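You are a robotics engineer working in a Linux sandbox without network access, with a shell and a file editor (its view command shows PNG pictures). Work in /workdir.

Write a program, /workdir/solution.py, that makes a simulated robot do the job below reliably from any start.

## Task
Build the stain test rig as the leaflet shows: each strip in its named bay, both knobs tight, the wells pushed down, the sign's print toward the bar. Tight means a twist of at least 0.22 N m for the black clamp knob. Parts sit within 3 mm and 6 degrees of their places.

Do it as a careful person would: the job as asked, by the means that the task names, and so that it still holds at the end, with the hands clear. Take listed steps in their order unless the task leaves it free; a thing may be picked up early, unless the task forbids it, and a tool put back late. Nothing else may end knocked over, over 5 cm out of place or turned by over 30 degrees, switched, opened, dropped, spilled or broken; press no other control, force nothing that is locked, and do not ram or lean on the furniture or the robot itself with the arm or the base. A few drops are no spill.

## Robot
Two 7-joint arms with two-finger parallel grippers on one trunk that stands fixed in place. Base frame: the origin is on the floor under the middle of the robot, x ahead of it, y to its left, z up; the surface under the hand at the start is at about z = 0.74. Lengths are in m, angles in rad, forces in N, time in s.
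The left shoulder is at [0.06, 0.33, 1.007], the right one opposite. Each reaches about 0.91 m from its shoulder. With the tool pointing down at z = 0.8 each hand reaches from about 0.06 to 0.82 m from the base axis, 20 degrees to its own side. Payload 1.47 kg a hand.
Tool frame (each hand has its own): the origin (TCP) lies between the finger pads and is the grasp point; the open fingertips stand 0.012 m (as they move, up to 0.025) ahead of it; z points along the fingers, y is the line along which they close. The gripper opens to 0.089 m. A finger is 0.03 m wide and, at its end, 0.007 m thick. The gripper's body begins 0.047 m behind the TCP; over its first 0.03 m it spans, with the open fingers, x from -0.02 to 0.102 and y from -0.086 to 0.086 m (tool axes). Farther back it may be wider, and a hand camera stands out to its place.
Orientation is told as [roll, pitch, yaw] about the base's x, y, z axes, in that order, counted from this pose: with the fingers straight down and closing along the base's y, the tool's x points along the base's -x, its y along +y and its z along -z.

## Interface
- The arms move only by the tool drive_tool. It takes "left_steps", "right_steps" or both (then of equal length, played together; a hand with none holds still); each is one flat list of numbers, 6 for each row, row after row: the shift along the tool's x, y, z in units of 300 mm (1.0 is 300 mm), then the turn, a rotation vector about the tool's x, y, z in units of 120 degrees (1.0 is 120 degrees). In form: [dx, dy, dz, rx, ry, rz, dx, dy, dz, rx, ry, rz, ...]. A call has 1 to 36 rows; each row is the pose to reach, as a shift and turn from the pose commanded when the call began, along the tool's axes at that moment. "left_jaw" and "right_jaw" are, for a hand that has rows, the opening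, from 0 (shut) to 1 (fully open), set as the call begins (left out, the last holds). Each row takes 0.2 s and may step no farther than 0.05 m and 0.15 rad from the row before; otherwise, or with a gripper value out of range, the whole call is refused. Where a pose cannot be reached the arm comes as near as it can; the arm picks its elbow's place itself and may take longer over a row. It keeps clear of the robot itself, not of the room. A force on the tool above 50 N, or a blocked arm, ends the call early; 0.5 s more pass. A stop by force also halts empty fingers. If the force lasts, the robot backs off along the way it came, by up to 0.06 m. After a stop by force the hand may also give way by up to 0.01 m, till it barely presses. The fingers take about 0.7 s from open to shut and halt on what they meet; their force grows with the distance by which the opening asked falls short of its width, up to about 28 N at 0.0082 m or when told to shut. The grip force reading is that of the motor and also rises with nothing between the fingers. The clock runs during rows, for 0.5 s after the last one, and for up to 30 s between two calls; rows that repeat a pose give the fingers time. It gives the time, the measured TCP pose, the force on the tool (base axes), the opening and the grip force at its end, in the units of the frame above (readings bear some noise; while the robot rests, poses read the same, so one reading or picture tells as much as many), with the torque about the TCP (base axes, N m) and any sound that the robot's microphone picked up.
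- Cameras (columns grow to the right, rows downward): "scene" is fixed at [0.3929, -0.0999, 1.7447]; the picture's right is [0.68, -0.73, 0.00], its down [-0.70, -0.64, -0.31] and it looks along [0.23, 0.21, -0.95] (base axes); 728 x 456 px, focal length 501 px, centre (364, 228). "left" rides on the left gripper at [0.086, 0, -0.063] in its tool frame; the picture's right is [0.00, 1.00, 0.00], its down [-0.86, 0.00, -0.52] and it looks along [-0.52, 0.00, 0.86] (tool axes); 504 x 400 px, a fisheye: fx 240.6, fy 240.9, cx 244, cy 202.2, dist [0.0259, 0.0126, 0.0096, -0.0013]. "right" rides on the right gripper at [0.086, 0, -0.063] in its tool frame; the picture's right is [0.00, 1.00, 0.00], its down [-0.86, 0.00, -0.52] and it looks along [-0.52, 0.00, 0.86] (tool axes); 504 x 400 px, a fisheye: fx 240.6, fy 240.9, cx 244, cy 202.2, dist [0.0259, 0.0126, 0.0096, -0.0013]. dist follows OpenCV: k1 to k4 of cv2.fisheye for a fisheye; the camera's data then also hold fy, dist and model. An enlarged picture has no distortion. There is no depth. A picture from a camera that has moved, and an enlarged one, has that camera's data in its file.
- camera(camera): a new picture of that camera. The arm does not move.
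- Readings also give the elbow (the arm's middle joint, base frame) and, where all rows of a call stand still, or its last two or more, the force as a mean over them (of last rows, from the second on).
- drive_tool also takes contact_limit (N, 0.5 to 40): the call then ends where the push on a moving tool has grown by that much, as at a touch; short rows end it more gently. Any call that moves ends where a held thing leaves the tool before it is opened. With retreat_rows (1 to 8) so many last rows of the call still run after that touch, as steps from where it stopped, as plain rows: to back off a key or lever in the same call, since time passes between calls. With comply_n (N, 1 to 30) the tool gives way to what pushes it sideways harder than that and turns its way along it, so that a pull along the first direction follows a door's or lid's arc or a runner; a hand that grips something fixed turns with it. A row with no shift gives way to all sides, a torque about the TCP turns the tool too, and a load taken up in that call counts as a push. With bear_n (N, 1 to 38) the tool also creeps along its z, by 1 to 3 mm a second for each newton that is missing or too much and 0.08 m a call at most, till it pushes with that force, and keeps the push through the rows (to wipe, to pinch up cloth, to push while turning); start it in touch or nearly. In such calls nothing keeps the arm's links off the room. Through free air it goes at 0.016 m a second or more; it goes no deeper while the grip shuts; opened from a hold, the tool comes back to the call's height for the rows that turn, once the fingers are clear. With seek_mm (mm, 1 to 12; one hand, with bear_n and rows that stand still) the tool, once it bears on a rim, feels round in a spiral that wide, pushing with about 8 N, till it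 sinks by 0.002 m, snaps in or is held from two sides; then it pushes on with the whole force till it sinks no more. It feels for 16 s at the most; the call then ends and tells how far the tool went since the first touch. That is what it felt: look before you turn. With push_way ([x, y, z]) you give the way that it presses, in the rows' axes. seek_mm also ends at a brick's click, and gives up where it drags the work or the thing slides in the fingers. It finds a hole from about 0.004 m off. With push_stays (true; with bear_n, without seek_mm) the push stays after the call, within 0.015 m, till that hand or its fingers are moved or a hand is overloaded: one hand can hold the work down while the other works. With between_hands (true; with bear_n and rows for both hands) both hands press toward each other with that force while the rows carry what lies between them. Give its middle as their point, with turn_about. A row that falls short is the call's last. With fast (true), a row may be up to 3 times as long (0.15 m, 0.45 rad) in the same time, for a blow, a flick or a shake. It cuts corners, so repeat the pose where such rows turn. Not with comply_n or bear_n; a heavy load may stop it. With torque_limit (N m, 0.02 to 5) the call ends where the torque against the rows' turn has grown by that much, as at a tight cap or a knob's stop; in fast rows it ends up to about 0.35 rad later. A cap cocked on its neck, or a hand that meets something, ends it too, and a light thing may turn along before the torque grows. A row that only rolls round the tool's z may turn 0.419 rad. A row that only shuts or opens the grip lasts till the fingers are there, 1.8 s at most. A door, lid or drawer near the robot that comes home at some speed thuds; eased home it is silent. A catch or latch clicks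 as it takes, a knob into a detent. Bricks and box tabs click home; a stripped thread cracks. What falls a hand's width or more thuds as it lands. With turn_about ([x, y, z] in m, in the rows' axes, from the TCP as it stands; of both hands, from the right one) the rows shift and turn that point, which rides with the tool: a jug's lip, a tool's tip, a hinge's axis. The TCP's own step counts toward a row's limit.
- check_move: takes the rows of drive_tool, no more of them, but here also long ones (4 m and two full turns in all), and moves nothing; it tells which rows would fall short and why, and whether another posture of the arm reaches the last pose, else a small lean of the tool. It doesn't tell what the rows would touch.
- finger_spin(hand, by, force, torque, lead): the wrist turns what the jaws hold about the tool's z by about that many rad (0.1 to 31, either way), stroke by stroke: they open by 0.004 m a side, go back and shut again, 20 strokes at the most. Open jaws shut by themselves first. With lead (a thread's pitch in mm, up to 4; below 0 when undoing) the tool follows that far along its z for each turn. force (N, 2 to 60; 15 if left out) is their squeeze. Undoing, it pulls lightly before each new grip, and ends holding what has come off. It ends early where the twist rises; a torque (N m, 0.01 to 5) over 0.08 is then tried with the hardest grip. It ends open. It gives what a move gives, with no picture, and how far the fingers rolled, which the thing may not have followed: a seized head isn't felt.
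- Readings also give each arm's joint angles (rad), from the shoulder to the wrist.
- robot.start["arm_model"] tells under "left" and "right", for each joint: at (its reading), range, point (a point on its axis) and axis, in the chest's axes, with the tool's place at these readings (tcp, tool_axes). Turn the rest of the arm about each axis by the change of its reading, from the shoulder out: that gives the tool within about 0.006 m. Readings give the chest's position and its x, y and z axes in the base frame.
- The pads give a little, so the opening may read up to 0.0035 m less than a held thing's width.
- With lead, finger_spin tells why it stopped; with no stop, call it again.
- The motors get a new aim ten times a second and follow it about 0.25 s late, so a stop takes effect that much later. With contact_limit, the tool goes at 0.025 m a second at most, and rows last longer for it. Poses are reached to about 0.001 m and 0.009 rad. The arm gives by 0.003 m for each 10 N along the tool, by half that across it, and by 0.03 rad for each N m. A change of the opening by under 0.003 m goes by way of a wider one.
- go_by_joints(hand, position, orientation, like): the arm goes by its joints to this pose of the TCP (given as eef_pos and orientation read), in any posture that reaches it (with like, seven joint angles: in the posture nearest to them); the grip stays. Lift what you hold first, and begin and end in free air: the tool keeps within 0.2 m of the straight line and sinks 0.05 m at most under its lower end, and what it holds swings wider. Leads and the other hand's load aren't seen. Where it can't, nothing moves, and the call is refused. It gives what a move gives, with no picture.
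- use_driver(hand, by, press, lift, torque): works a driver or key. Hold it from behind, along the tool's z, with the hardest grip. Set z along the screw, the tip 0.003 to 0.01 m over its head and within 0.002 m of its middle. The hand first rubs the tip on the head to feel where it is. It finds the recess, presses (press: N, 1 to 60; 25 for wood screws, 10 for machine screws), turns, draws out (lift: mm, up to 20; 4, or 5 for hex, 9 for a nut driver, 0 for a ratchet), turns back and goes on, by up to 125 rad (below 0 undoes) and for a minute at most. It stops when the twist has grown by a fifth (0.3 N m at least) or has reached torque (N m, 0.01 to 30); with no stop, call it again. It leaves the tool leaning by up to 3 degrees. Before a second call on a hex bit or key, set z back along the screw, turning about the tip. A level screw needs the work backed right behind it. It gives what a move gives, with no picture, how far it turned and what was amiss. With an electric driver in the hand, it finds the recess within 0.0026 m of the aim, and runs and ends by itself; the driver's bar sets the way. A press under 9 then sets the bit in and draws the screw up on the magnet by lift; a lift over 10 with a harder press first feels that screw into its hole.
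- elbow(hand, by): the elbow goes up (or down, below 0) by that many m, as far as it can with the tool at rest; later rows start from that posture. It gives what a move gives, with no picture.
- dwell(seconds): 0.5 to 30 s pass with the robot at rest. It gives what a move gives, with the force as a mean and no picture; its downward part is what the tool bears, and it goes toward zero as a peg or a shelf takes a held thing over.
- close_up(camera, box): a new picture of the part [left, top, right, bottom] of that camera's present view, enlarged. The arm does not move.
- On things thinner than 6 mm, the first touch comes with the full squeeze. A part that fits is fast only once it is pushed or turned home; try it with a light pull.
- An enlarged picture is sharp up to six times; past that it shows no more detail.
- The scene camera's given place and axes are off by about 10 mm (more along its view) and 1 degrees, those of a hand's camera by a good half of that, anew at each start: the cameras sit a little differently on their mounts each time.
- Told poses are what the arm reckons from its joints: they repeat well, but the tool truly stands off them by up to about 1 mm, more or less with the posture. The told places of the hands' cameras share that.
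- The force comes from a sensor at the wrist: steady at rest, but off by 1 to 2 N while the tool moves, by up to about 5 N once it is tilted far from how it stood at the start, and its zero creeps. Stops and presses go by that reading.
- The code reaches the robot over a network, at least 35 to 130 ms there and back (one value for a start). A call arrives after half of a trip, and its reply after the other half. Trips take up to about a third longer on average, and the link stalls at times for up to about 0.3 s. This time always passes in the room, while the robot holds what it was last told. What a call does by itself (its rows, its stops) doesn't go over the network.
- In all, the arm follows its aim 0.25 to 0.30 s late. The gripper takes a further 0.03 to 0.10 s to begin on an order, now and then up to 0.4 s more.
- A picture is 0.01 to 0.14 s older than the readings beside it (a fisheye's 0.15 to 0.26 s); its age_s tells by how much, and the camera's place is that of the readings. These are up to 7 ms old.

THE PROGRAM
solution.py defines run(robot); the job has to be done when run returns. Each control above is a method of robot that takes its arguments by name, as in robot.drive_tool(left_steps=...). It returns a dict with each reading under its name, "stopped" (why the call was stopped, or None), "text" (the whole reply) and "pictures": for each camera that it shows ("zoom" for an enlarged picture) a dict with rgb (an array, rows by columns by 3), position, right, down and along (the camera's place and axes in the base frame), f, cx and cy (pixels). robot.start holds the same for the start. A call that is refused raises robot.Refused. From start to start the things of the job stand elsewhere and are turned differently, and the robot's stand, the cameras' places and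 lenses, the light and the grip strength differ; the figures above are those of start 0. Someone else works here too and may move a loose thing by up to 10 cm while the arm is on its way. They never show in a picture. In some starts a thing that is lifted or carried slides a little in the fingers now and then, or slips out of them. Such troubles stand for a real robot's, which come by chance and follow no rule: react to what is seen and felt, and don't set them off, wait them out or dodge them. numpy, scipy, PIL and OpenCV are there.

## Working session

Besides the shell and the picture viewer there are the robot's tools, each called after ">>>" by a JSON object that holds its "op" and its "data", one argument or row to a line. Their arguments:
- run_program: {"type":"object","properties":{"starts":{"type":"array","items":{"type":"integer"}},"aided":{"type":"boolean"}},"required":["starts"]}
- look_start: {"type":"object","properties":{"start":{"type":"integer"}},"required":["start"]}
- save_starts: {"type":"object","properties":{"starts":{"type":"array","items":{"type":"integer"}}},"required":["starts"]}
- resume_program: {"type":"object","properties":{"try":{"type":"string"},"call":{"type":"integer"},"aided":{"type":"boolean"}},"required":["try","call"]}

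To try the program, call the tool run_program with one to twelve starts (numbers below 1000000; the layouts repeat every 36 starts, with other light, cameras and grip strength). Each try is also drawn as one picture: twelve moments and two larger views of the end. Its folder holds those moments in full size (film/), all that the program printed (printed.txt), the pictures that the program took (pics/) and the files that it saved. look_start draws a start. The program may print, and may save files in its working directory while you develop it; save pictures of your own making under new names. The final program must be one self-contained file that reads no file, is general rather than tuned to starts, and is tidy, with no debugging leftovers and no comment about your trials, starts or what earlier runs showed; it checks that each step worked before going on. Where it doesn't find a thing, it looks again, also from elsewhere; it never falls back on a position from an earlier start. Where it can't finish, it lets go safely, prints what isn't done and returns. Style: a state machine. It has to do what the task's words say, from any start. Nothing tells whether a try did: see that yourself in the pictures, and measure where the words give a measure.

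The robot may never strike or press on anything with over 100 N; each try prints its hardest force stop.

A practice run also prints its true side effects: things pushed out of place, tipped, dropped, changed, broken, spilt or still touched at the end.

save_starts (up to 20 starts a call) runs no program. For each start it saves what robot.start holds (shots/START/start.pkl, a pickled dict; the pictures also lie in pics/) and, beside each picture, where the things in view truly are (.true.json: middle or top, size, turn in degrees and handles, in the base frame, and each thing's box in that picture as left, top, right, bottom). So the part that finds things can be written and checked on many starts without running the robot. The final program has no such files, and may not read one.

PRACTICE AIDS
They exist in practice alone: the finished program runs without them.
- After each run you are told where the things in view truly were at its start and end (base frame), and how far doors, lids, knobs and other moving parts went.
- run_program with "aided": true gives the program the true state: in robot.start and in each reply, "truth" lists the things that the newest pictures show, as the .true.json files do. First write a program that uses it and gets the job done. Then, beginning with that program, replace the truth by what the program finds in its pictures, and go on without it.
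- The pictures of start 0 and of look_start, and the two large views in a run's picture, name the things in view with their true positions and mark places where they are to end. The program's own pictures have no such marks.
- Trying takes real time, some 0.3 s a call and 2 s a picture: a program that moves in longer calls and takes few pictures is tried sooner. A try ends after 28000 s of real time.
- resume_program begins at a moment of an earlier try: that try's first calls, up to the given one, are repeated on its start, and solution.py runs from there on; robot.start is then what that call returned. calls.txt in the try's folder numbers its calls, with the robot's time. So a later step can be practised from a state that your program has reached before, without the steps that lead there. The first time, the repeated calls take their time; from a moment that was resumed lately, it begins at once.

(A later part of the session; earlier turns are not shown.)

```bash
cd /workdir && cat src/d_kit.py src/e_fit.py
```

```text
# ------------------------------------------------------------------ the kit
# Each part's frame is at its middle. The rig's is in the middle of its plate's top face, with
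# x along the row of bays and y from the labels to the sign's slot.

TABLE_Z = 0.74
WORK_LOW, WORK_HIGH = (0.15, -0.8), (1.05, 0.8)     # corners of the area in which parts are sought
PLATE = np.array([330, 160, 15]) * MM
STRIP = np.array([50, 90, 25]) * MM
BAR = np.array([320, 46, 10]) * MM
KNOB = np.array([36, 36, 22]) * MM
WELL = np.array([30, 30, 36]) * MM
SIGN = np.array([80, 3, 60]) * MM
BOARD = np.array([420, 3, 290]) * MM
BOARD_LEAN = 23.4 * DEG
HOLDER_HEIGHT = 12 * MM         # the bar's rest and the sign's stand
ROW_Y, SLOT_Y, SLOT_DEPTH = -5 * MM, 68 * MM, 11 * MM
BAY_X = {"plastic": -76 * MM, "pine": 0.0, "composite": 76 * MM}
STUD_X, STUD_TOP = (-140 * MM, 140 * MM), 51 * MM
THREAD_PITCH = 1.25 * MM


def rig_shape():
    def fence(inner, start, end):
        section = ((0, 0), (5, 0), (5, 5.6), (2.5, 5.6), (0, 3.5))
        return np.array([(a, inner + u, z) for a in (start, end) for u, z in section]) * MM

    fences = [fence(46, -25, 25) * (1, s, 1) for s in (-1, 1)]
    fences += [fence(26, 29, 45)[:, [1, 0, 2]] * (r, s, 1) for r in (-1, 1) for s in (-1, 1)]
    bay = together(solid(f, DARK, creases=False) for f in fences)
    slot = solid(corners((91 * MM, 16 * MM, SLOT_DEPTH), (0, SLOT_Y, SLOT_DEPTH / 2)), DARK, False)
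    stud = (lathe(np.array([(9, 0), (9, 25)]) * MM, count=20)
            + lathe(np.array([(3.95, 25), (3.95, 49.2), (3, 51)]) * MM, count=20))
    return (slot + together(bay.at(shift(x, ROW_Y)) for x in BAY_X.values())
            + together(stud.at(shift(x, ROW_Y)) for x in STUD_X))


def bar_shape():
    holes = [(x, 15.5 * MM) for x in BAY_X.values()] + [(x, 4.7 * MM) for x in STUD_X]
    return solid(corners(BAR), RED) + together(bore(r, BAR[2] / 2).at(shift(x)) for x, r in holes)


def blocks(*boxes):
    """A shape of boxes, each given by its size and middle in mm."""
    return together(solid(corners(size, middle) * MM) for size, middle in boxes)


@dataclass(eq=False)
class Grip:
    """A line along which the fingers can close on a part, and the box of it that their pads can touch."""
    line: np.ndarray
    patch: np.ndarray
    centre: tuple = (0.0, 0.0, 0.0)
    squeeze: float = np.inf     # the jaws are told to close by this much more than its width

    @property
    def width(self):
        return self.patch @ self.line


@dataclass(eq=False)
class Badge:
    """What tells a part's sides apart: at many of these points a tone is stronger than just beside."""
    points: np.ndarray
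    beside: np.ndarray
    tone: np.ndarray
    lookalikes: list            # the ways round that give about the same outline


@dataclass(eq=False)
class Kind:
    """What is known of a kind of part."""
    name: str
    size: np.ndarray
    shape: Shape
    colour: tuple = None
    marks: np.ndarray = None    # points that have that colour
    rests: list = None          # how it can lie on a level face at z = 0, the handiest first
    twins: list = None          # the turns that leave it as it was
    grips: list = None          # the usual one first
    keep_free: float = 0.0      # the fingers stay this far above its foot
    entry: float = 0.0          # it meets the rig this far above its place
    holder: "Kind" = None       # what it is laid out on
    badge: Badge = None

    @property
    def round(self):
        return self.size[0] == self.size[1]

    @property
    def laid_out(self):
        return shift(z=HOLDER_HEIGHT if self.holder else 0.0) @ self.rests[0]

    @property
    def levers(self):
        """How far it reaches out from each of its axes."""
        return np.array([max(np.delete(self.size, k)) / 2 for k in range(3)])

    @property
    def any_side_colour(self):
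        """Its colour in whatever light a side of it may catch."""
        return self.colour[0], tuple(1.7 * np.array(self.colour[1]))

    @cached_property
    def skin(self):
        return self.shape.skin(12 * MM if self.size.max() > 0.4 else 5 * MM)


def spins(count):
    return [turn(Z * 2 * np.pi * k / count) for k in range(count)]


def either_way_up(twins):
    return twins + [t @ turn(X * np.pi) for t in twins]


def lying(size, tip=(0, 0, 0)):
    """A box of that size tipped by so many degrees, on a level face at z = 0."""
    tipped = turn(np.multiply(tip, DEG))
    return shift(z=-apply(tipped, corners(size))[:, 2].min()) @ tipped


def strip_kind(name, colour):
    return Kind(f"{name} strip", STRIP, solid(corners(STRIP - 0.6 * MM)), colour,
                lattice(STRIP - 4 * MM, step=18 * MM),
                [lying(STRIP), lying(STRIP, TOPPLE * Y), lying(STRIP, 90 * X), lying(STRIP, 90 * Y)],
                either_way_up(spins(2)), [Grip(X, STRIP), Grip(Z, STRIP)], keep_free=8 * MM, entry=6 * MM)


TOPPLE = 44                     # degrees from flat at which a part that is let go falls flat
RIG_SHAPE = rig_shape()
BASE = Kind("base", PLATE, RIG_SHAPE + solid(corners(PLATE, -Z * PLATE[2] / 2)))
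BAR_REST = Kind("bar's rest", np.array([232, 60, 12]) * MM, blocks(
    ((208, 14, 6), (0, 0, 3)), ((12, 60, 12), (-110, 0, 6)), ((12, 60, 12), (110, 0, 6))))
SIGN_STAND = Kind("sign's stand", np.array([100, 50, 24]) * MM, blocks(
    ((100, 50, 12), (0, 0, 6)), ((91, 6, 12), (0, -5, 18)), ((91, 6, 12), (0, 5, 18))))
TABLE_COLOUR = ((0, 0, -0.1), (0.06, 0.07, 0.3))
STRIPS = {"plastic": strip_kind("plastic", ((0.11, 0.15, -0.15), (0.065, 0.075, 0.5))),
          "pine": strip_kind("pine", ((0.26, 0.47, 0.1), (0.1, 0.17, 0.4))),
          "composite": strip_kind("composite", ((0.4, 0.45, -0.85), (0.16, 0.22, 0.5)))}
CLAMP_BAR = Kind(
    "clamp bar", BAR, bar_shape(), ((1.0, 0.33, -0.9), (0.42, 0.3, 0.8)),
    np.array([(side * x, y, 3) for side in (-1, 1) for x in (21, 55, 97, 125, 150, 157)
              for y in (-20, -5, 5, 20)]) * MM,
    [lying(BAR), lying(BAR, TOPPLE * X), lying(BAR, 90 * X)],
    either_way_up(spins(2)), [Grip(Y, BAR), Grip(Z, BAR), Grip(Y, BAR, 0.122 * X)],
    keep_free=2 * MM, entry=26 * MM, holder=BAR_REST)
CLAMP_KNOB = Kind(
    "knob", KNOB,
    (lathe([(18 * MM, -3 * MM), (18 * MM, 11 * MM)], DARK, 12).at(turn(Z * 15 * DEG))
     + lathe([(9.6 * MM, -11 * MM), (9.6 * MM, -3 * MM)], count=20)
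     + bore(4.2 * MM, 11 * MM) + bore(4.2 * MM, -11 * MM)),
    ((0.05, 0.04, -0.95), (0.15, 0.2, 0.43)), np.vstack([ring(15 * MM, z, 12) for z in (0, 9 * MM)]),
    [lying(KNOB), lying(KNOB - 1.2 * MM, 90 * X), lying(KNOB, 180 * X)],
    spins(12), [Grip(X, np.array([34.8, 9, 14]) * MM, 4 * MM * Z), Grip(Z, np.array([16, 16, 22]) * MM)],
    keep_free=5 * MM, entry=16 * MM,
    badge=Badge(np.vstack([ring(7 * MM, -11 * MM, 12), ring(9.6 * MM, -8 * MM, 12)]),
                np.vstack([ring(15 * MM, -3 * MM, 12), ring(18 * MM, 4 * MM, 12)]), 0.6 * Y,
                [pose(), shift(z=8 * MM) @ turn(X * np.pi)]))
STAIN_WELL = Kind(
    "well", WELL,
    lathe([(15 * MM, -18 * MM), (15 * MM, 18 * MM)]) + bore(12 * MM, 18 * MM) + bore(12 * MM, -18 * MM),
    ((0.05, 0.06, 0.58), (0.08, 0.1, 0.3)), ring(13.5 * MM, 17.5 * MM, 20), [lying(WELL), lying(WELL, 90 * X)],
    either_way_up(spins(12)), [Grip(X, np.array([30, 6, 36]) * MM), Grip(Z, np.array([22, 22, 36]) * MM)],
    keep_free=16 * MM, entry=10 * MM)
HEADLINE = lattice((58, 0, 8), (0, -1.5, 18), 2) * MM
TEST_SIGN = Kind(
    "sign", SIGN, solid(corners(SIGN), YELLOW, creases=False), ((0.25, 1.25, 0.0), (0.14, 0.42, 0.7)),
    lattice((SIGN - 4 * MM) * (1, 0, 1), step=14 * MM),
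    [lying(SIGN), lying(SIGN, 90 * Y), lying(SIGN, -90 * X), lying(SIGN, 90 * X)],
    spins(1), [Grip(Y, SIGN), Grip(X, SIGN, squeeze=2.5 * MM), Grip(Z, SIGN, squeeze=2.5 * MM)],
    keep_free=28 * MM, entry=SLOT_DEPTH, holder=SIGN_STAND,
    badge=Badge(HEADLINE - MM * X, HEADLINE + MM * X, -5 * Z, either_way_up(spins(2))))
LEANING = turn(-X * BOARD_LEAN) @ shift(z=BOARD[2] / 2)
LEAFLET = Kind(
    "leaflet", BOARD, solid(corners(BOARD), creases=False).at(LEANING), ((0.08, 0.12, 0.3), (0.08, 0.1, 0.3)),
    apply(LEANING, lattice((0.41, 0, 0.016), -0.132 * Z, 16 * MM)))
NEEDED = {CLAMP_BAR: 1, TEST_SIGN: 1, **dict.fromkeys(STRIPS.values(), 1), STAIN_WELL: 3, CLAMP_KNOB: 2}


@dataclass(eq=False)
class Part:
    kind: Kind
    pose: np.ndarray
    built_in: bool = False
    sure: bool = True           # false until a part that was only glimpsed is seen from close by

    @property
    def shape(self):
        return self.kind.shape.at(self.pose)

    @property
    def skin(self):
        return apply(self.pose, self.kind.skin)


def in_place(kind, at, goal, distance=2.5 * MM, angle=5 * DEG):
    """Whether a part is at its goal, whichever of its like sides it shows."""
    errors = [inv(goal) @ at @ twin for twin in kind.twins]
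    turned = min(tilt_of(error) if kind.round else np.linalg.norm(rotvec(error)) for error in errors)
    return np.linalg.norm((at - goal)[:3, 3]) < distance and turned < angle


# ------------------------------------------------------------------ fitting shapes to pictures

class Trace:
    """How strong an edge the picture shows at each offset across a shape's projected outline."""

    def __init__(self, view, shape, at, reach, solids=(), count=300):
        points, ways, outward, tones = shape.outline(apply(inv(at), view.eye), count)
        seen = view.shows(apply(at, points), shape.at(at).solids + list(solids))
        self.view, self.points = view, points[seen]
        if not seen.any():
            return
        self.pixels = view.project(apply(at, self.points))
        along = unit(view.project(apply(at, self.points + 1e-4 * ways[seen])) - self.pixels)
        out = view.project(apply(at, self.points + 1e-4 * outward[seen])) - self.pixels
        across = along[:, ::-1] * (1, -1)
        self.across = across * np.where((out * across).sum(1) < 0, -1, 1)[:, None]
        beside = apply(at, self.points) + 1e-4 * view.pose[:3, 0]
        self.scale = np.median(np.linalg.norm(view.project(beside) - self.pixels, axis=1)) / 1e-4
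        self.reach = float(np.clip(np.ceil(reach * self.scale), 3, 70))
        self.offsets = np.arange(-self.reach - 2, self.reach + 2.1, 0.5)
        grid = (self.pixels[:, None, None] + self.offsets[:, None, None] * self.across[:, None, None]
                + np.arange(-2, 3)[:, None] * along[:, None, None])
        colours = view.colours(grid.reshape(len(grid), -1, 2)).reshape(*grid.shape[:3], 3).mean(2)
        slope = 2 * ndimage.gaussian_filter1d(colours, 1.8, axis=1, order=1, mode="nearest")
        size = np.linalg.norm(slope, axis=2)
        toned = np.maximum(np.einsum("ndk,nk->nd", slope, tones[seen]), 0)
        self.strength = np.where(tones[seen].any(1)[:, None], toned, size)

    def moved(self, at):
        """How far the outline's points move across it when the shape stands at that pose."""
        return ((self.view.project(apply(at, self.points)) - self.pixels) * self.across).sum(1)

    def peaks(self):
        s = self.strength
        return (s * (s >= np.roll(s, 1, 1)) * (s > np.roll(s, -1, 1))
                * (np.abs(self.offsets) <= self.reach))

    def match(self):
        """The offset of the best edge near each point, and how far to trust it."""
        peaks = self.peaks()
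        best = np.argmax(peaks * np.exp(-(self.offsets / self.reach) ** 2), 1)
        best, rows = np.clip(best, 1, len(self.offsets) - 2), np.arange(len(best))
        before, top, after = (self.strength[rows, best + k] for k in (-1, 0, 1))
        fine = np.clip(0.25 * (before - after) / np.minimum(before - 2 * top + after, -1e-6), -1, 1)
        return self.offsets[best] + fine, np.clip((peaks[rows, best] - 1.5) / 4, 0, 1)

    def votes(self, at, steps, blur):
        """For each small change of pose, how much edge the outline would lie on."""
        rates = np.column_stack([self.moved(at @ twist(d)) for d in 1e-4 * np.eye(6)]) / 1e-4
        peaks = self.peaks() ** 2
        worth = ndimage.gaussian_filter1d(peaks / (peaks + 25), max(2.0, 2 * blur * self.scale), 1)
        index = np.rint(2 * (steps @ rates.T - self.offsets[0])).astype(int)
        return worth[np.arange(len(worth)), np.clip(index, 0, worth.shape[1] - 1)].sum(1)


@dataclass
class Fit:
    """A fitted pose, the share of the seen outline that lies on edges, and the share seen."""
    pose: np.ndarray
    support: float = 0.0
    seen: float = 0.0


def spread(x, y, z, about_x, about_y, about_z):
    """How far a pose may be off, in mm and degrees along and about its own axes."""
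    return np.maximum(np.r_[np.array([x, y, z]) * MM, np.array([about_x, about_y, about_z]) * DEG], 1e-6)


def traces_of(views, shape, at, reach, solids, count):
    traces = [Trace(view, shape, at, reach, solids, count) for view in views]
    return [t for t in traces if len(t.points) >= 8]


def settle(traces, pose_of, start):
    """The parameters, in units of their spread, that lay the traced outlines on their edges."""
    found, trust = (np.concatenate(a) for a in zip(*(t.match() for t in traces)))
    slack = np.concatenate([np.full(len(t.points), max(0.7, t.reach / 5)) for t in traces])

    def misses(values):
        at = pose_of(values)
        return np.concatenate([t.moved(at) for t in traces]) - found

    values = np.array(start, float)
    base = misses(values)
    rates = np.column_stack([misses(values + d) - base for d in 1e-3 * np.eye(len(values))]) / 1e-3
    for _ in range(10):
        miss = misses(values)
        weights = 0.5 * trust / (1 + (miss / slack) ** 2) ** 2 / slack ** 2
        values -= np.linalg.solve((rates.T * weights) @ rates + np.eye(len(values)),
                                  rates.T @ (weights * miss) + values)
    allowed = np.concatenate([np.full(len(t.points), max(1.0, 0.5 * MM * t.scale)) for t in traces])
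    return values, float(np.mean((np.abs(misses(values)) < allowed) & (trust > 0.15)))


def fit(views, shape, guess, doubt, solids=(), count=300):
    """Find the pose near `guess`, within about twice `doubt`, at which the pictures show the shape."""
    extent = np.abs(shape.edges[:, :2]).max((0, 1))
    levers = np.array([max(np.delete(extent, k)) for k in range(3)])
    reach = 2.5 * np.hypot(doubt[:3].max(), (doubt[3:] * levers).max())
    traces = traces_of(views, shape, guess, reach, solids, min(count, 400))
    if not traces:
        return Fit(guess)
    values, dice = np.zeros(6), np.random.default_rng(0)
    for width in (1.0, 0.4, 0.15):
        tries = values + np.vstack([np.zeros(6), dice.normal(0, width, (1500, 6))])
        votes = sum(t.votes(guess, tries * doubt, reach * width / 14) for t in traces)
        values = tries[np.argmax(votes * (1 - 0.004 * (tries ** 2).sum(1)))]
    for near in (max(reach / 5, 1.2 * MM), 1.2 * MM, 0.7 * MM):
        traces = traces_of(views, shape, guess @ twist(values * doubt), near, solids, count)
        if not traces:
            return Fit(guess)
        values, support = settle(traces, lambda v: guess @ twist(v * doubt), values)
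    return Fit(guess @ twist(values * doubt), support, max(len(t.points) for t in traces) / count)


def sight_rig(view, guess, shape=RIG_SHAPE):
    """The rig as a camera sees it that is not yet calibrated."""
    starts = (pose(view.pose[:3, 2] * depth) @ guess for depth in (-9 * MM, 0, 9 * MM))
    rough = max((fit([view], shape, start, spread(6, 6, 3, 0.3, 0.3, 1.5)) for start in starts),
                key=lambda found: found.support)
    return fit([view], shape, rough.pose, spread(1.5, 1.5, 3, 0.7, 0.7, 0.7), count=600)


def fit_mount(views, rig):
    """Calibrate the views' camera on the rig, seen with the hand turned several ways."""
    mount, on_table = views[0].mount, spread(10, 10, 0.05, 0.2, 0.2, 2)
    on_hand = spread(6, 6, 6, 0.7, 0.7, 0.7)

    def pose_of(values):
        mount.fix = twist(values[6:] * on_hand)
        return rig @ twist(values[:6] * on_table)

    marks, sightings = corners(PLATE * (0.6, 0.7, 0)), []
    for view in views:
        found = sight_rig(view, rig)
        if found.support <= 0.6:
            found = find_rig([view], Shape())
        if found.support > 0.6:
            sightings.append((view, apply(inv(view.pose) @ found.pose, marks)))
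    if len(sightings) < 3:
        return Fit(rig)

    def misses(values):
        at = pose_of(values)
        gaps = [(apply(view.pose, seen) - apply(at, marks)).ravel() for view, seen in sightings]
        return np.r_[np.concatenate(gaps) / MM, values]

    values = least_squares(misses, np.zeros(12), loss="soft_l1").x
    for near in (1.5 * MM, 0.8 * MM):
        traces = traces_of(views, RIG_SHAPE, pose_of(values), near, (), 600)
        values, support = settle(traces, pose_of, values)
    return Fit(pose_of(values), support, 1.0)
```

```bash
cd /workdir && cat src/f_find.py src/f_gfall.py src/h_room.py
```

```text
# ------------------------------------------------------------------ finding things

CELL = 3 * MM


def nearest(views, place, count):
    """The views that show a place from closest by."""
    showing = [view for view in views if view.shows(np.array([place]))[0]]
    return sorted(showing, key=lambda view: np.linalg.norm(view.eye - place))[:count]


def find_rig(views, built_in):
    """The rig, by the pattern of its dark fences and slot."""
    step, best = 2.5 * MM, Fit(pose())
    ground = flat_grid(WORK_LOW, WORK_HIGH, step, TABLE_Z + PLATE[2] + 3 * MM)
    window = flat_grid((-0.125, -0.125), (0.126, 0.126), step, 2 * MM)
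    drawn = cv2.GaussianBlur(hidden(100 * Z, window, RIG_SHAPE.solids).astype(np.float32), (0, 0), 1.2)
    drawn -= cv2.GaussianBlur(drawn, (0, 0), 5)
    middle = (len(drawn) - 1) / 2
    for view in views:
        light = tints(view.colours(view.project(ground)))[..., 2]
        dark = np.minimum(cv2.morphologyEx(light, cv2.MORPH_BLACKHAT, np.ones((11, 11))), 0.8)
        matches = []
        for yaw in range(0, 360, 4):
            turned = cv2.warpAffine(drawn, cv2.getRotationMatrix2D((middle, middle), yaw, 1), drawn.shape)
            _, score, _, (j, i) = cv2.minMaxLoc(cv2.filter2D(dark, -1, turned))
            matches.append((score, *ground[i, j, :2], TABLE_Z + PLATE[2], yaw * DEG))
        guess = level(*max(matches)[1:])
        for start in (guess, guess @ level(0, 2 * ROW_Y, 0, np.pi)):
            best = max(best, sight_rig(view, start, RIG_SHAPE + built_in), key=lambda f: f.support * min(f.seen, 0.7))
    return best


def likely_places(views, kind, ground, allowed, count):
    """Places on the ground above which a patch of the kind's colour and size stands out."""
    marks = np.vstack([apply(spin @ kind.laid_out, kind.marks) for spin in spins(48)])
    edges = (np.arange(-14, 16) - 0.5) * CELL
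    patch = np.histogram2d(marks[:, 0], marks[:, 1], (edges, edges))[0]
    like = likeness(views, kind.colour, ground + Z * marks[:, 2].mean())
    width = np.median(kind.size) / CELL
    blob = (cv2.filter2D(like, -1, patch / patch.sum()) - ndimage.gaussian_filter(like, width)) * allowed
    peaks = (blob == ndimage.maximum_filter(blob, int(1.5 * width))) & (blob > 0.04)
    return ground[peaks][np.argsort(-blob[peaks])[:count]]


def cover(views, kind, start, places, turns):
    """The pose near `start`, spread so along and about the room's axes, that lies most on its colour."""
    dice, scale = np.random.default_rng(0), np.r_[places, turns]
    best = np.zeros((1, 6))
    for width, count in ((1.0, 900), (0.3, 300), (0.12, 300), (0.04, 200)):
        tries = np.vstack([best, best[dice.integers(len(best), size=count)]
                           + dice.normal(0, width, (count, 6)) * scale])
        axes = Rotation.from_euler("xyz", tries[:, 3:]).as_matrix() @ start[:3, :3]
        points = kind.marks @ axes.transpose(0, 2, 1) + (start[:3, 3] + tries[:, :3])[:, None]
        order = np.argsort(-likeness(views, kind.colour, points).mean(1))
        best = tries[order[:8]]
        scale[5] = min(scale[5], 0.6)
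    return pose(start[:3, 3] + best[0, :3], axes[order[0]])


def resting_doubt(at, across, up, tip, yaw):
    """The spread of a pose of which one axis stands upright."""
    upright = np.abs(at[2, :3]) == np.abs(at[2, :3]).max()
    return spread(*np.where(upright, up, across), *np.where(upright, yaw, tip))


def merit(views, kind, found):
    """How well a fitted pose agrees with the pictures' edges and colours, from 0 to 1."""
    around = found.pose[:3, 3] + ring(kind.size.max() / 2 + 0.025)
    contrast = (likeness(views, kind.colour, apply(found.pose, kind.marks)).mean()
                - np.quantile(likeness(views, kind.colour, around), 0.4))
    return found.support * np.clip(contrast / 0.6, 0, 1) * min(1.0, found.seen / 0.4)


def right_way_round(views, kind, at, solids):
    """Of the poses with this outline, the one that has its badge where the pictures show it.

    Where they do not tell, it is the one that is upright, or else the given one.
    """
    def evidence(t):
        total = 0.002 * t[2, 2] + 0.001 * t[:3, 0] @ at[:3, 0]
        hiding, pairs = solids + kind.shape.at(t).solids, apply(t, [kind.badge.points, kind.badge.beside])
        for view in views:
            seen = view.shows(pairs, hiding).all(0)
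            if seen.mean() > 0.2:
                on, off = tints(view.colours(view.project(pairs[:, seen])))
                contrast = np.maximum((on - off) @ kind.badge.tone, 0).mean()
                area = np.sqrt(abs(np.linalg.det(np.cov(view.project(pairs[0]).T))))
                total += (min(contrast, 1.0) - 0.2) * area * seen.mean()
        return total

    return at if kind.badge is None else max((at @ t for t in kind.badge.lookalikes), key=evidence)


def identify(views, kind, place, solids):
    """The merit and the best pose of a part of this kind that is laid out on the place."""
    views, reach = nearest(views, place + 0.02 * Z, 3), kind.size.max() / 4
    if not views:
        return 0.0, None
    guess = cover(views, kind, pose(place) @ kind.laid_out, (reach, reach, 0), (0, 0, 3))
    found = fit(views, kind.shape, guess, resting_doubt(guess, 3, 0.7, 0.5, 0.3 / kind.size.max()), solids, 160)
    return merit(views, kind, found), found.pose


def find_leaflet(views):
    starts = (level(x, y, TABLE_Z, -np.pi / 2) for x in (0.79, 0.85) for y in (-0.2, 0, 0.2))
    guesses = (cover(views, LEAFLET, start, (0.015, 0.08, 0), (0, 0, 0.08)) for start in starts)
    return max((fit(views, LEAFLET.shape, guess, spread(8, 6, 1, 0.5, 0.1, 2)) for guess in guesses),
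               key=lambda found: found.support * likeness(views, LEAFLET.colour, apply(found.pose, LEAFLET.marks)).mean())


def find_wall(views):
    """Where the table ends on the left."""
    ground = flat_grid((0.35, 0.3), (0.8, 1.0), CELL, TABLE_Z)
    table = np.quantile(likeness(views, ((0, 0, 0), (0.15, 0.2, 1.0)), ground), 0.8, axis=0)
    return ground[0, np.argmax(np.r_[table[:-1], 0] < 0.5), 1]


# ------------------------------------------------------------------ finding a fallen part
# It may lie any way round and lean on anything, so poses are tried by the thousand against
# those edges in the pictures that the known things do not account for.

SECTORS = 8


def sector(ways):
    """Which of the sectors of a half turn a direction in a picture lies in."""
    return np.rint(np.arctan2(ways[..., 1], ways[..., 0]) / np.pi * SECTORS).astype(int) % SECTORS


def sector_distances(size, pixels, ways):
    """For each sector and pixel, the distance to the nearest of these pixels that runs about that way."""
    maps = np.ones((SECTORS, size[1], size[0]), np.uint8)
    column, row = np.clip(np.rint(pixels).astype(int), 0, size - 1).T
    for slew in (-0.1, 0.1):
        maps[sector(ways + slew * ways[:, ::-1] * (1, -1)), row, column] = 0
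    return np.array([cv2.distanceTransform(one, cv2.DIST_L2, 3) for one in maps]).clip(0, 100)


def picture_edges(view):
    """The pixels on edges, and the edges' directions."""
    smooth = cv2.GaussianBlur(np.sqrt(view.rgb.astype(np.float32)), (0, 0), 1.0)
    dx, dy = cv2.Sobel(smooth, -1, 1, 0), cv2.Sobel(smooth, -1, 0, 1)
    xx, yy, xy = (dx * dx).sum(-1), (dy * dy).sum(-1), (dx * dy).sum(-1)
    angle, size = np.arctan2(2 * xy, xx - yy) / 2, np.sqrt(xx + yy)
    size = np.minimum(100 * size / max(np.quantile(size[view.clear > 0], 0.3), 0.25), 30000)
    edges = cv2.Canny((size * np.cos(angle)).astype(np.int16), (size * np.sin(angle)).astype(np.int16),
                      300, 600, L2gradient=True)
    row, column = np.nonzero(edges * view.clear)
    return np.column_stack([column, row]), np.column_stack([-np.sin(angle[row, column]), np.cos(angle[row, column])])


class Strays:
    """The edges of a fisheye picture that the known shape leaves unexplained."""

    def __init__(self, view, known):
        points, ways = known.outline(view.eye, 8000)[:2]
        seen = view.shows(points, known.solids)
        pixels = view.project(points[seen])
        explained = sector_distances(view.size, pixels, view.project((points + MM * ways)[seen]) - pixels)
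        pixels, ways = picture_edges(view)
        stray = explained[sector(ways), pixels[:, 1], pixels[:, 0]] > 1.5
        self.view, self.distances = view, sector_distances(view.size, pixels[stray], ways[stray])

    def crowding(self, points, radius):
        """How much stray edge, running in more than one direction, lies within a radius of the points."""
        sigma = 0.7 * radius * self.view.focal[0] / (self.view.eye[2] - TABLE_Z)
        shares = np.array([cv2.GaussianBlur((d < 1.5).astype(np.float32), (0, 0), sigma) for d in self.distances])
        shares = shares + np.roll(shares, 1, 0)
        crowd = np.minimum(np.sqrt(shares * np.roll(shares, SECTORS // 2, 0)).max(0) * sigma, 1)
        column, row = np.clip(np.rint(self.view.project(points)).astype(int), 0, self.view.size - 1).T
        return np.where(self.view.clear[row, column], crowd[row, column], 0.5)

    def agreement(self, outlines, axes, places, slack):
        """For each pose, the share of the outline that lies on stray edges and the share in sight."""
        ways, pairs = outlines
        to_camera = inv(self.view.pose).astype(np.float32)
        facing = np.argmax(np.einsum("nk,nkj->nj", self.view.eye - places, axes).astype(np.float32) @ ways.T, 1)
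        middles = apply(to_camera, places).astype(np.float32)
        local = pairs[facing] @ (to_camera[:3, :3] @ axes.astype(np.float32)).transpose(0, 2, 1) + middles[:, None]
        pixels, ahead = np.split(self.view.lens(local), 2, axis=1)
        column, row = np.moveaxis(np.clip(np.rint(pixels).astype(int), 0, self.view.size - 1), -1, 0)
        allowed = 0.7 + slack * self.view.focal[0] / np.linalg.norm(middles, axis=1, keepdims=True)
        near = np.maximum(1 - self.distances[sector(ahead - pixels), row, column] / (2 * allowed), 0)
        seen = self.view.clear[row, column]
        return (near * seen).mean(1), seen.mean(1)


@cache
def outlines_of(kind, count=30):
    """Directions all round a part and, as seen from each, points on its outline followed by points just beside."""
    ways, pairs = unit(np.random.default_rng(0).normal(size=(400, 3))), []
    for way in ways:
        points, along = kind.shape.outline(0.25 * way, 4 * count)[:2]
        seen = np.flatnonzero(~hidden(0.25 * way, points, kind.shape.solids))
        seen = seen[np.linspace(0, len(seen), count, endpoint=False).astype(int)]
        pairs.append(np.vstack([points[seen], points[seen] + MM * along[seen]]))
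    return ways.astype(np.float32), np.array(pairs, np.float32)


def distinct(kind, axes, places, scores, count, step):
    """Indices of the best poses, of which no two are nearly alike."""
    order = np.argsort(-scores)[:30 * count]
    extents = np.einsum("nik,k,njk->nij", axes[order], kind.size, axes[order])[:, [0, 0, 0, 1, 2], [0, 1, 2, 2, 2]]
    keys = np.rint(np.column_stack([places[order] / step, 3 * extents / np.ptp(kind.size)]))
    return order[np.sort(np.unique(keys, axis=0, return_index=True)[1])[:count]]


def fallen_poses(views, kind, known, floor, count):
    """The likeliest poses of a part that rests somewhere on the floor, which is given by its points."""
    dice, outlines = np.random.default_rng(0), outlines_of(kind)
    strays = [Strays(view, known) for view in views]
    colour, radius = kind.any_side_colour, np.median(kind.size) / 2
    body = 0.85 * kind.skin[dice.permutation(len(kind.skin))[:14]]

    def scores(axes, places, slack):
        near, seen = np.sum([stray.agreement(outlines, axes, places, slack) for stray in strays], 0)
        like = likeness(views, colour, body @ axes.transpose(0, 2, 1) + places[:, None]).mean(1)
        sunk = np.clip((TABLE_Z - places[:, 2] - (axes[:, 2] @ body.T).min(1)) / (6 * MM), 0, 1)
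        return near / (seen + 0.7) * (0.2 + np.minimum(like, 0.45 + 0.2 * like)) * (1 - sunk)

    places = floor[dice.integers(len(floor), size=200000)]
    places[:, 2] += kind.size.min() / 2 + dice.gumbel(0, 0.4 * radius, len(places))
    crowding = np.prod([stray.crowding(places, radius) for stray in strays], 0) ** (4 / len(strays))
    coloured = likeness(views, colour, places[:, None] + ring(0.7 * radius, count=4)).mean(1)
    chance = crowding * (0.01 + np.minimum(coloured, 0.6) ** 2) + 1e-12
    places = places[dice.choice(len(places), 90000, p=chance / chance.sum())]
    rests = np.array([rest[:3, :3] for rest in kind.rests])[dice.integers(len(kind.rests), size=len(places))]
    tips = dice.laplace(0, min(0.2, 0.025 / kind.size.max()), places.shape) * (1, 1, 0)
    tips[:, 2] = dice.uniform(-np.pi, np.pi, len(places))
    axes = Rotation.from_euler("xyz", tips).as_matrix() @ rests
    found = np.concatenate([scores(a, p, 5 * MM) for a, p in zip(np.split(axes, 30), np.split(places, 30))])
    for kept, slack in ((500, 4), (300, 3), (150, 2), (80, 1.5), (40, 1), (20, 1)):
        best = distinct(kind, axes, places, found, kept, 8 * MM)
        axes, places = axes[best], places[best]
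        for _ in range(3):
            changes = dice.normal(0, 0.6 * slack * MM, (len(best), 5000 // kept, 6))
            changes[:, 0] = 0
            turns = Rotation.from_rotvec(changes[..., 3:].reshape(-1, 3) / kind.levers).as_matrix()
            axes = np.repeat(axes, changes.shape[1], 0) @ turns
            places = (places[:, None] + changes[..., :3]).reshape(-1, 3)
            found = scores(axes, places, slack * MM)
            winners = found.reshape(len(best), -1).argmax(1) + changes.shape[1] * np.arange(len(best))
            axes, places, found = axes[winners], places[winners], found[winners]
    return [pose(places[i], axes[i]) for i in distinct(kind, axes, places, found, count, 8 * MM)]


def free_doubt(kind, distance):
    """The spread of a pose at which any point of the part may be off by that much."""
    return np.r_[np.full(3, distance), distance / kind.levers]


def pin_down(views, kind, guess, solids):
    """The best fit of a part near the guess, the right way round, in close views from several sides."""
    found = max((fit(views, kind.shape, guess, free_doubt(kind, doubt), solids, 400) for doubt in (MM, 3 * MM)),
                key=lambda option: option.support)
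    turned = right_way_round(views, kind, found.pose, solids)
    return fit(views, kind.shape, turned, free_doubt(kind, MM), solids, 400)


def has_colour(views, kind, at):
    """Whether a thing looks more like this kind than like any other of its shape."""
    points = apply(at, 0.85 * kind.skin)
    rivals = [other for other in NEEDED if other.size is kind.size]
    return max(rivals, key=lambda other: likeness(views, other.colour, points).mean()) is kind


def find_fallen(views, kind, known, floor, guesses=()):
    """Fits of a part on the floor, or near one of the guesses, the best first."""
    fits = []
    for guess in fallen_poses(views, kind, known, floor, 8) + list(guesses):
        guess = right_way_round(views, kind, guess, known.solids)
        found = fit(views, kind.shape, guess, free_doubt(kind, 1.5 * MM), known.solids, 200)
        like = likeness(views, kind.any_side_colour, apply(found.pose, 0.85 * kind.skin)).mean()
        found.support *= min(1.0, like / 0.35) * min(1.0, found.seen / 0.5)
        fits.append(found)
    return sorted(fits, key=lambda found: -found.support)


# ------------------------------------------------------------------ the room

SEARCH_RADIUS = 0.2


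class Room:
    """Where things are, as far as they have been seen."""

    def __init__(self):
        self.wall_y = SHOULDER_Y + 0.17     # until the wall is seen, the left arm keeps this close
        self.parts = []
        self.fixtures = {}                  # the base, the leaflet and the holders, by their kinds
        self.ground = flat_grid(WORK_LOW, WORK_HIGH, CELL, TABLE_Z)
        self.table, self.bare, self.clutter = np.zeros((3, *self.ground.shape[:2]), bool)

    @property
    def rig(self):
        return self.fixtures[BASE].pose

    @property
    def cruise_z(self):
        """Whatever travels stays above this."""
        tops = [apply(part.pose, corners(part.kind.size))[:, 2].max() for part in self.parts]
        return max(tops + [TABLE_Z + PLATE[2] + SIGN[2]]) + 0.018

    def loose(self, kind):
        return [part for part in self.parts if part.kind is kind and not part.built_in]

    def things(self, *without):
        return [thing for thing in self.parts + list(self.fixtures.values()) if thing not in without]

    def built_in(self):
        """The solids of the parts on the rig, in its frame."""
        return together(part.shape.at(inv(self.rig)) for part in self.parts if part.built_in).blank()

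    def shape(self, place, *without):
        """All that stands near a place."""
        return together(thing.shape for thing in self.things(*without)
                        if np.linalg.norm(thing.skin - place, axis=1).min() < 0.22)

    def solids(self, at, *without):
        """What may hide a thing at this pose from a camera."""
        return self.shape(at[:3, 3], *without).solids

    def tall_points(self):
        wall = lattice((0.8, 0, 0.5), (0.6, self.wall_y, TABLE_Z + 0.25), 0.02)
        return np.vstack([wall, self.fixtures[LEAFLET].skin]) if LEAFLET in self.fixtures else wall

    def points(self, place, *without):
        """Points on all that stands near a place."""
        clouds = [thing.skin for thing in self.things(*without) if thing.kind is not LEAFLET]
        points = np.vstack(clouds + [self.tall_points(), self.ground[self.clutter] + 0.024 * Z])
        return points[np.linalg.norm(points - place, axis=1) < 0.33]

    def cells(self, points):
        return np.clip(np.rint((points[:, :2] - WORK_LOW) / CELL), 0, np.subtract(self.table.shape, 1)).astype(np.int32)

    def footprint(self, points, margin):
        hull = cv2.convexHull(self.cells(points)[:, ::-1].copy())
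        mask = cv2.fillConvexPoly(np.zeros(self.table.shape, np.uint8), hull, 1)
        return cv2.distanceTransform(1 - mask, cv2.DIST_L2, 5) <= margin / CELL

    def taken(self, margin, *without):
        """The ground under the things, and beyond the table."""
        return np.any([self.footprint(thing.skin, margin) for thing in self.things(*without)] + [~self.table], 0)

    def around(self, place, radius):
        return np.linalg.norm(self.ground[..., :2] - place[:2], axis=-1) < radius

    def floor(self, area):
        """Points on whatever is uppermost in an area."""
        floor, points = self.ground.copy(), np.vstack([t.skin for t in self.things() if t.kind is not LEAFLET])
        np.maximum.at(floor[..., 2], tuple(self.cells(points).T), points[:, 2])
        floor[..., 2] = ndimage.grey_dilation(floor[..., 2], 5)
        return floor[area]

    def elbow_room(self, part):
        """For each cell of the ground, how far the bare table reaches round it once the part is lifted."""
        return ndimage.distance_transform_edt(self.bare & ~self.clutter & ~self.taken(5 * MM, part)) * CELL

    def free_places(self, part, attitudes, wish):
        """For bare spots, those nearest the wish first, the poses in these attitudes that fit there."""
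        room = self.elbow_room(part)
        spots = self.ground[room > np.median(part.kind.size) / 2 + 0.04]
        spots = spots[np.argsort(np.linalg.norm(spots[:, :2] - wish[:2], axis=1))]
        while len(spots):
            ends = [pose(spots[0]) @ attitude for attitude in attitudes]
            ends = [end for end in ends if room[tuple(self.cells(apply(end, part.kind.skin)).T)].min() > 0.015]
            if ends:
                yield ends
            spots = spots[np.linalg.norm(spots - spots[0], axis=1) > (0.09 if ends else 0.02)]

    def move_rig(self, at):
        at = level(*at[:2, 3], TABLE_Z + PLATE[2], yaw_of(at))
        for part in self.parts:
            if part.built_in:
                part.pose = at @ inv(self.rig) @ part.pose
        self.fixtures[BASE] = Part(BASE, at)

    def lookouts(self, at):
        """The place under a pose, and then places from which all the table is seen, the nearest first."""
        step = int(1.2 * SEARCH_RADIUS / CELL)
        places = self.ground[step // 2::step, step // 2::step][self.table[step // 2::step, step // 2::step]]
        return sorted([np.r_[at[:2, 3], TABLE_Z], *places], key=lambda place: apart(pose(place), at))

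    def note_holder(self, part):
        """If a part stands as it is laid out, its holder is under it."""
        kind, foot = part.kind, level(*part.pose[:2, 3], TABLE_Z, yaw_of(part.pose))
        if kind.holder and part.sure and in_place(kind, part.pose, foot @ kind.laid_out):
            self.fixtures[kind.holder] = Part(kind.holder, foot)

    def map_bounds(self, views):
        """Find the wall, the leaflet and the part of the table in front of them."""
        self.wall_y = find_wall(views)
        like = ndimage.binary_opening(likeness(views, TABLE_COLOUR, self.ground) > 0.5, iterations=5)
        labels = ndimage.label(ndimage.binary_dilation(like, iterations=3))[0] * like
        large = (np.bincount(labels.ravel()) * CELL ** 2 > 0.05)[labels] & like
        self.table = ndimage.binary_erosion(self.footprint(self.ground[large], 0), iterations=2)
        found = find_leaflet(views)
        if found.support > 0.35:
            self.fixtures[LEAFLET] = Part(LEAFLET, found.pose)
            board = self.fixtures[LEAFLET].skin
            self.table &= ~self.footprint(np.vstack([board, board + 0.3 * X]), 5 * MM)

    def map_clutter(self, views, area):
        """Find where in an area the table is bare, and where unknown things stand on it."""
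        known = self.taken(0.02)
        flat = ndimage.median_filter(likeness(views, TABLE_COLOUR, self.ground), 3)
        raised = np.max([likeness([view], TABLE_COLOUR, self.ground + 0.014 * Z) for view in views], 0)
        self.bare[area] = ((flat > 0.45) | known)[area]
        self.clutter[area] = ndimage.binary_opening((raised < 0.3) & ~known, iterations=2)[area]

    def find_laid_out(self, views):
        """Forget the loose parts, and find those that stand on the table as they are laid out."""
        self.parts = [part for part in self.parts if part.built_in]
        for kind, needed in NEEDED.items():
            missing = needed - sum(part.kind is kind for part in self.parts)
            places = likely_places(views, kind, self.ground, ~self.taken(0, self.fixtures.get(kind.holder)),
                                   2 * missing + 2) if missing else []
            options = [identify(views, kind, place, self.shape(place).solids) for place in places]
            for score, at in sorted(options, key=lambda option: -option[0]):
                if missing and score > 0.45 and all(apart(at, part.pose) > 0.02 for part in self.parts):
                    turned = right_way_round(nearest(views, at[:3, 3], 4), kind, at, self.solids(at))
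                    self.parts.append(Part(kind, turned, sure=score > 0.6 and tilt_of(turned) < 0.1))
                    self.note_holder(self.parts[-1])
                    missing -= 1
```

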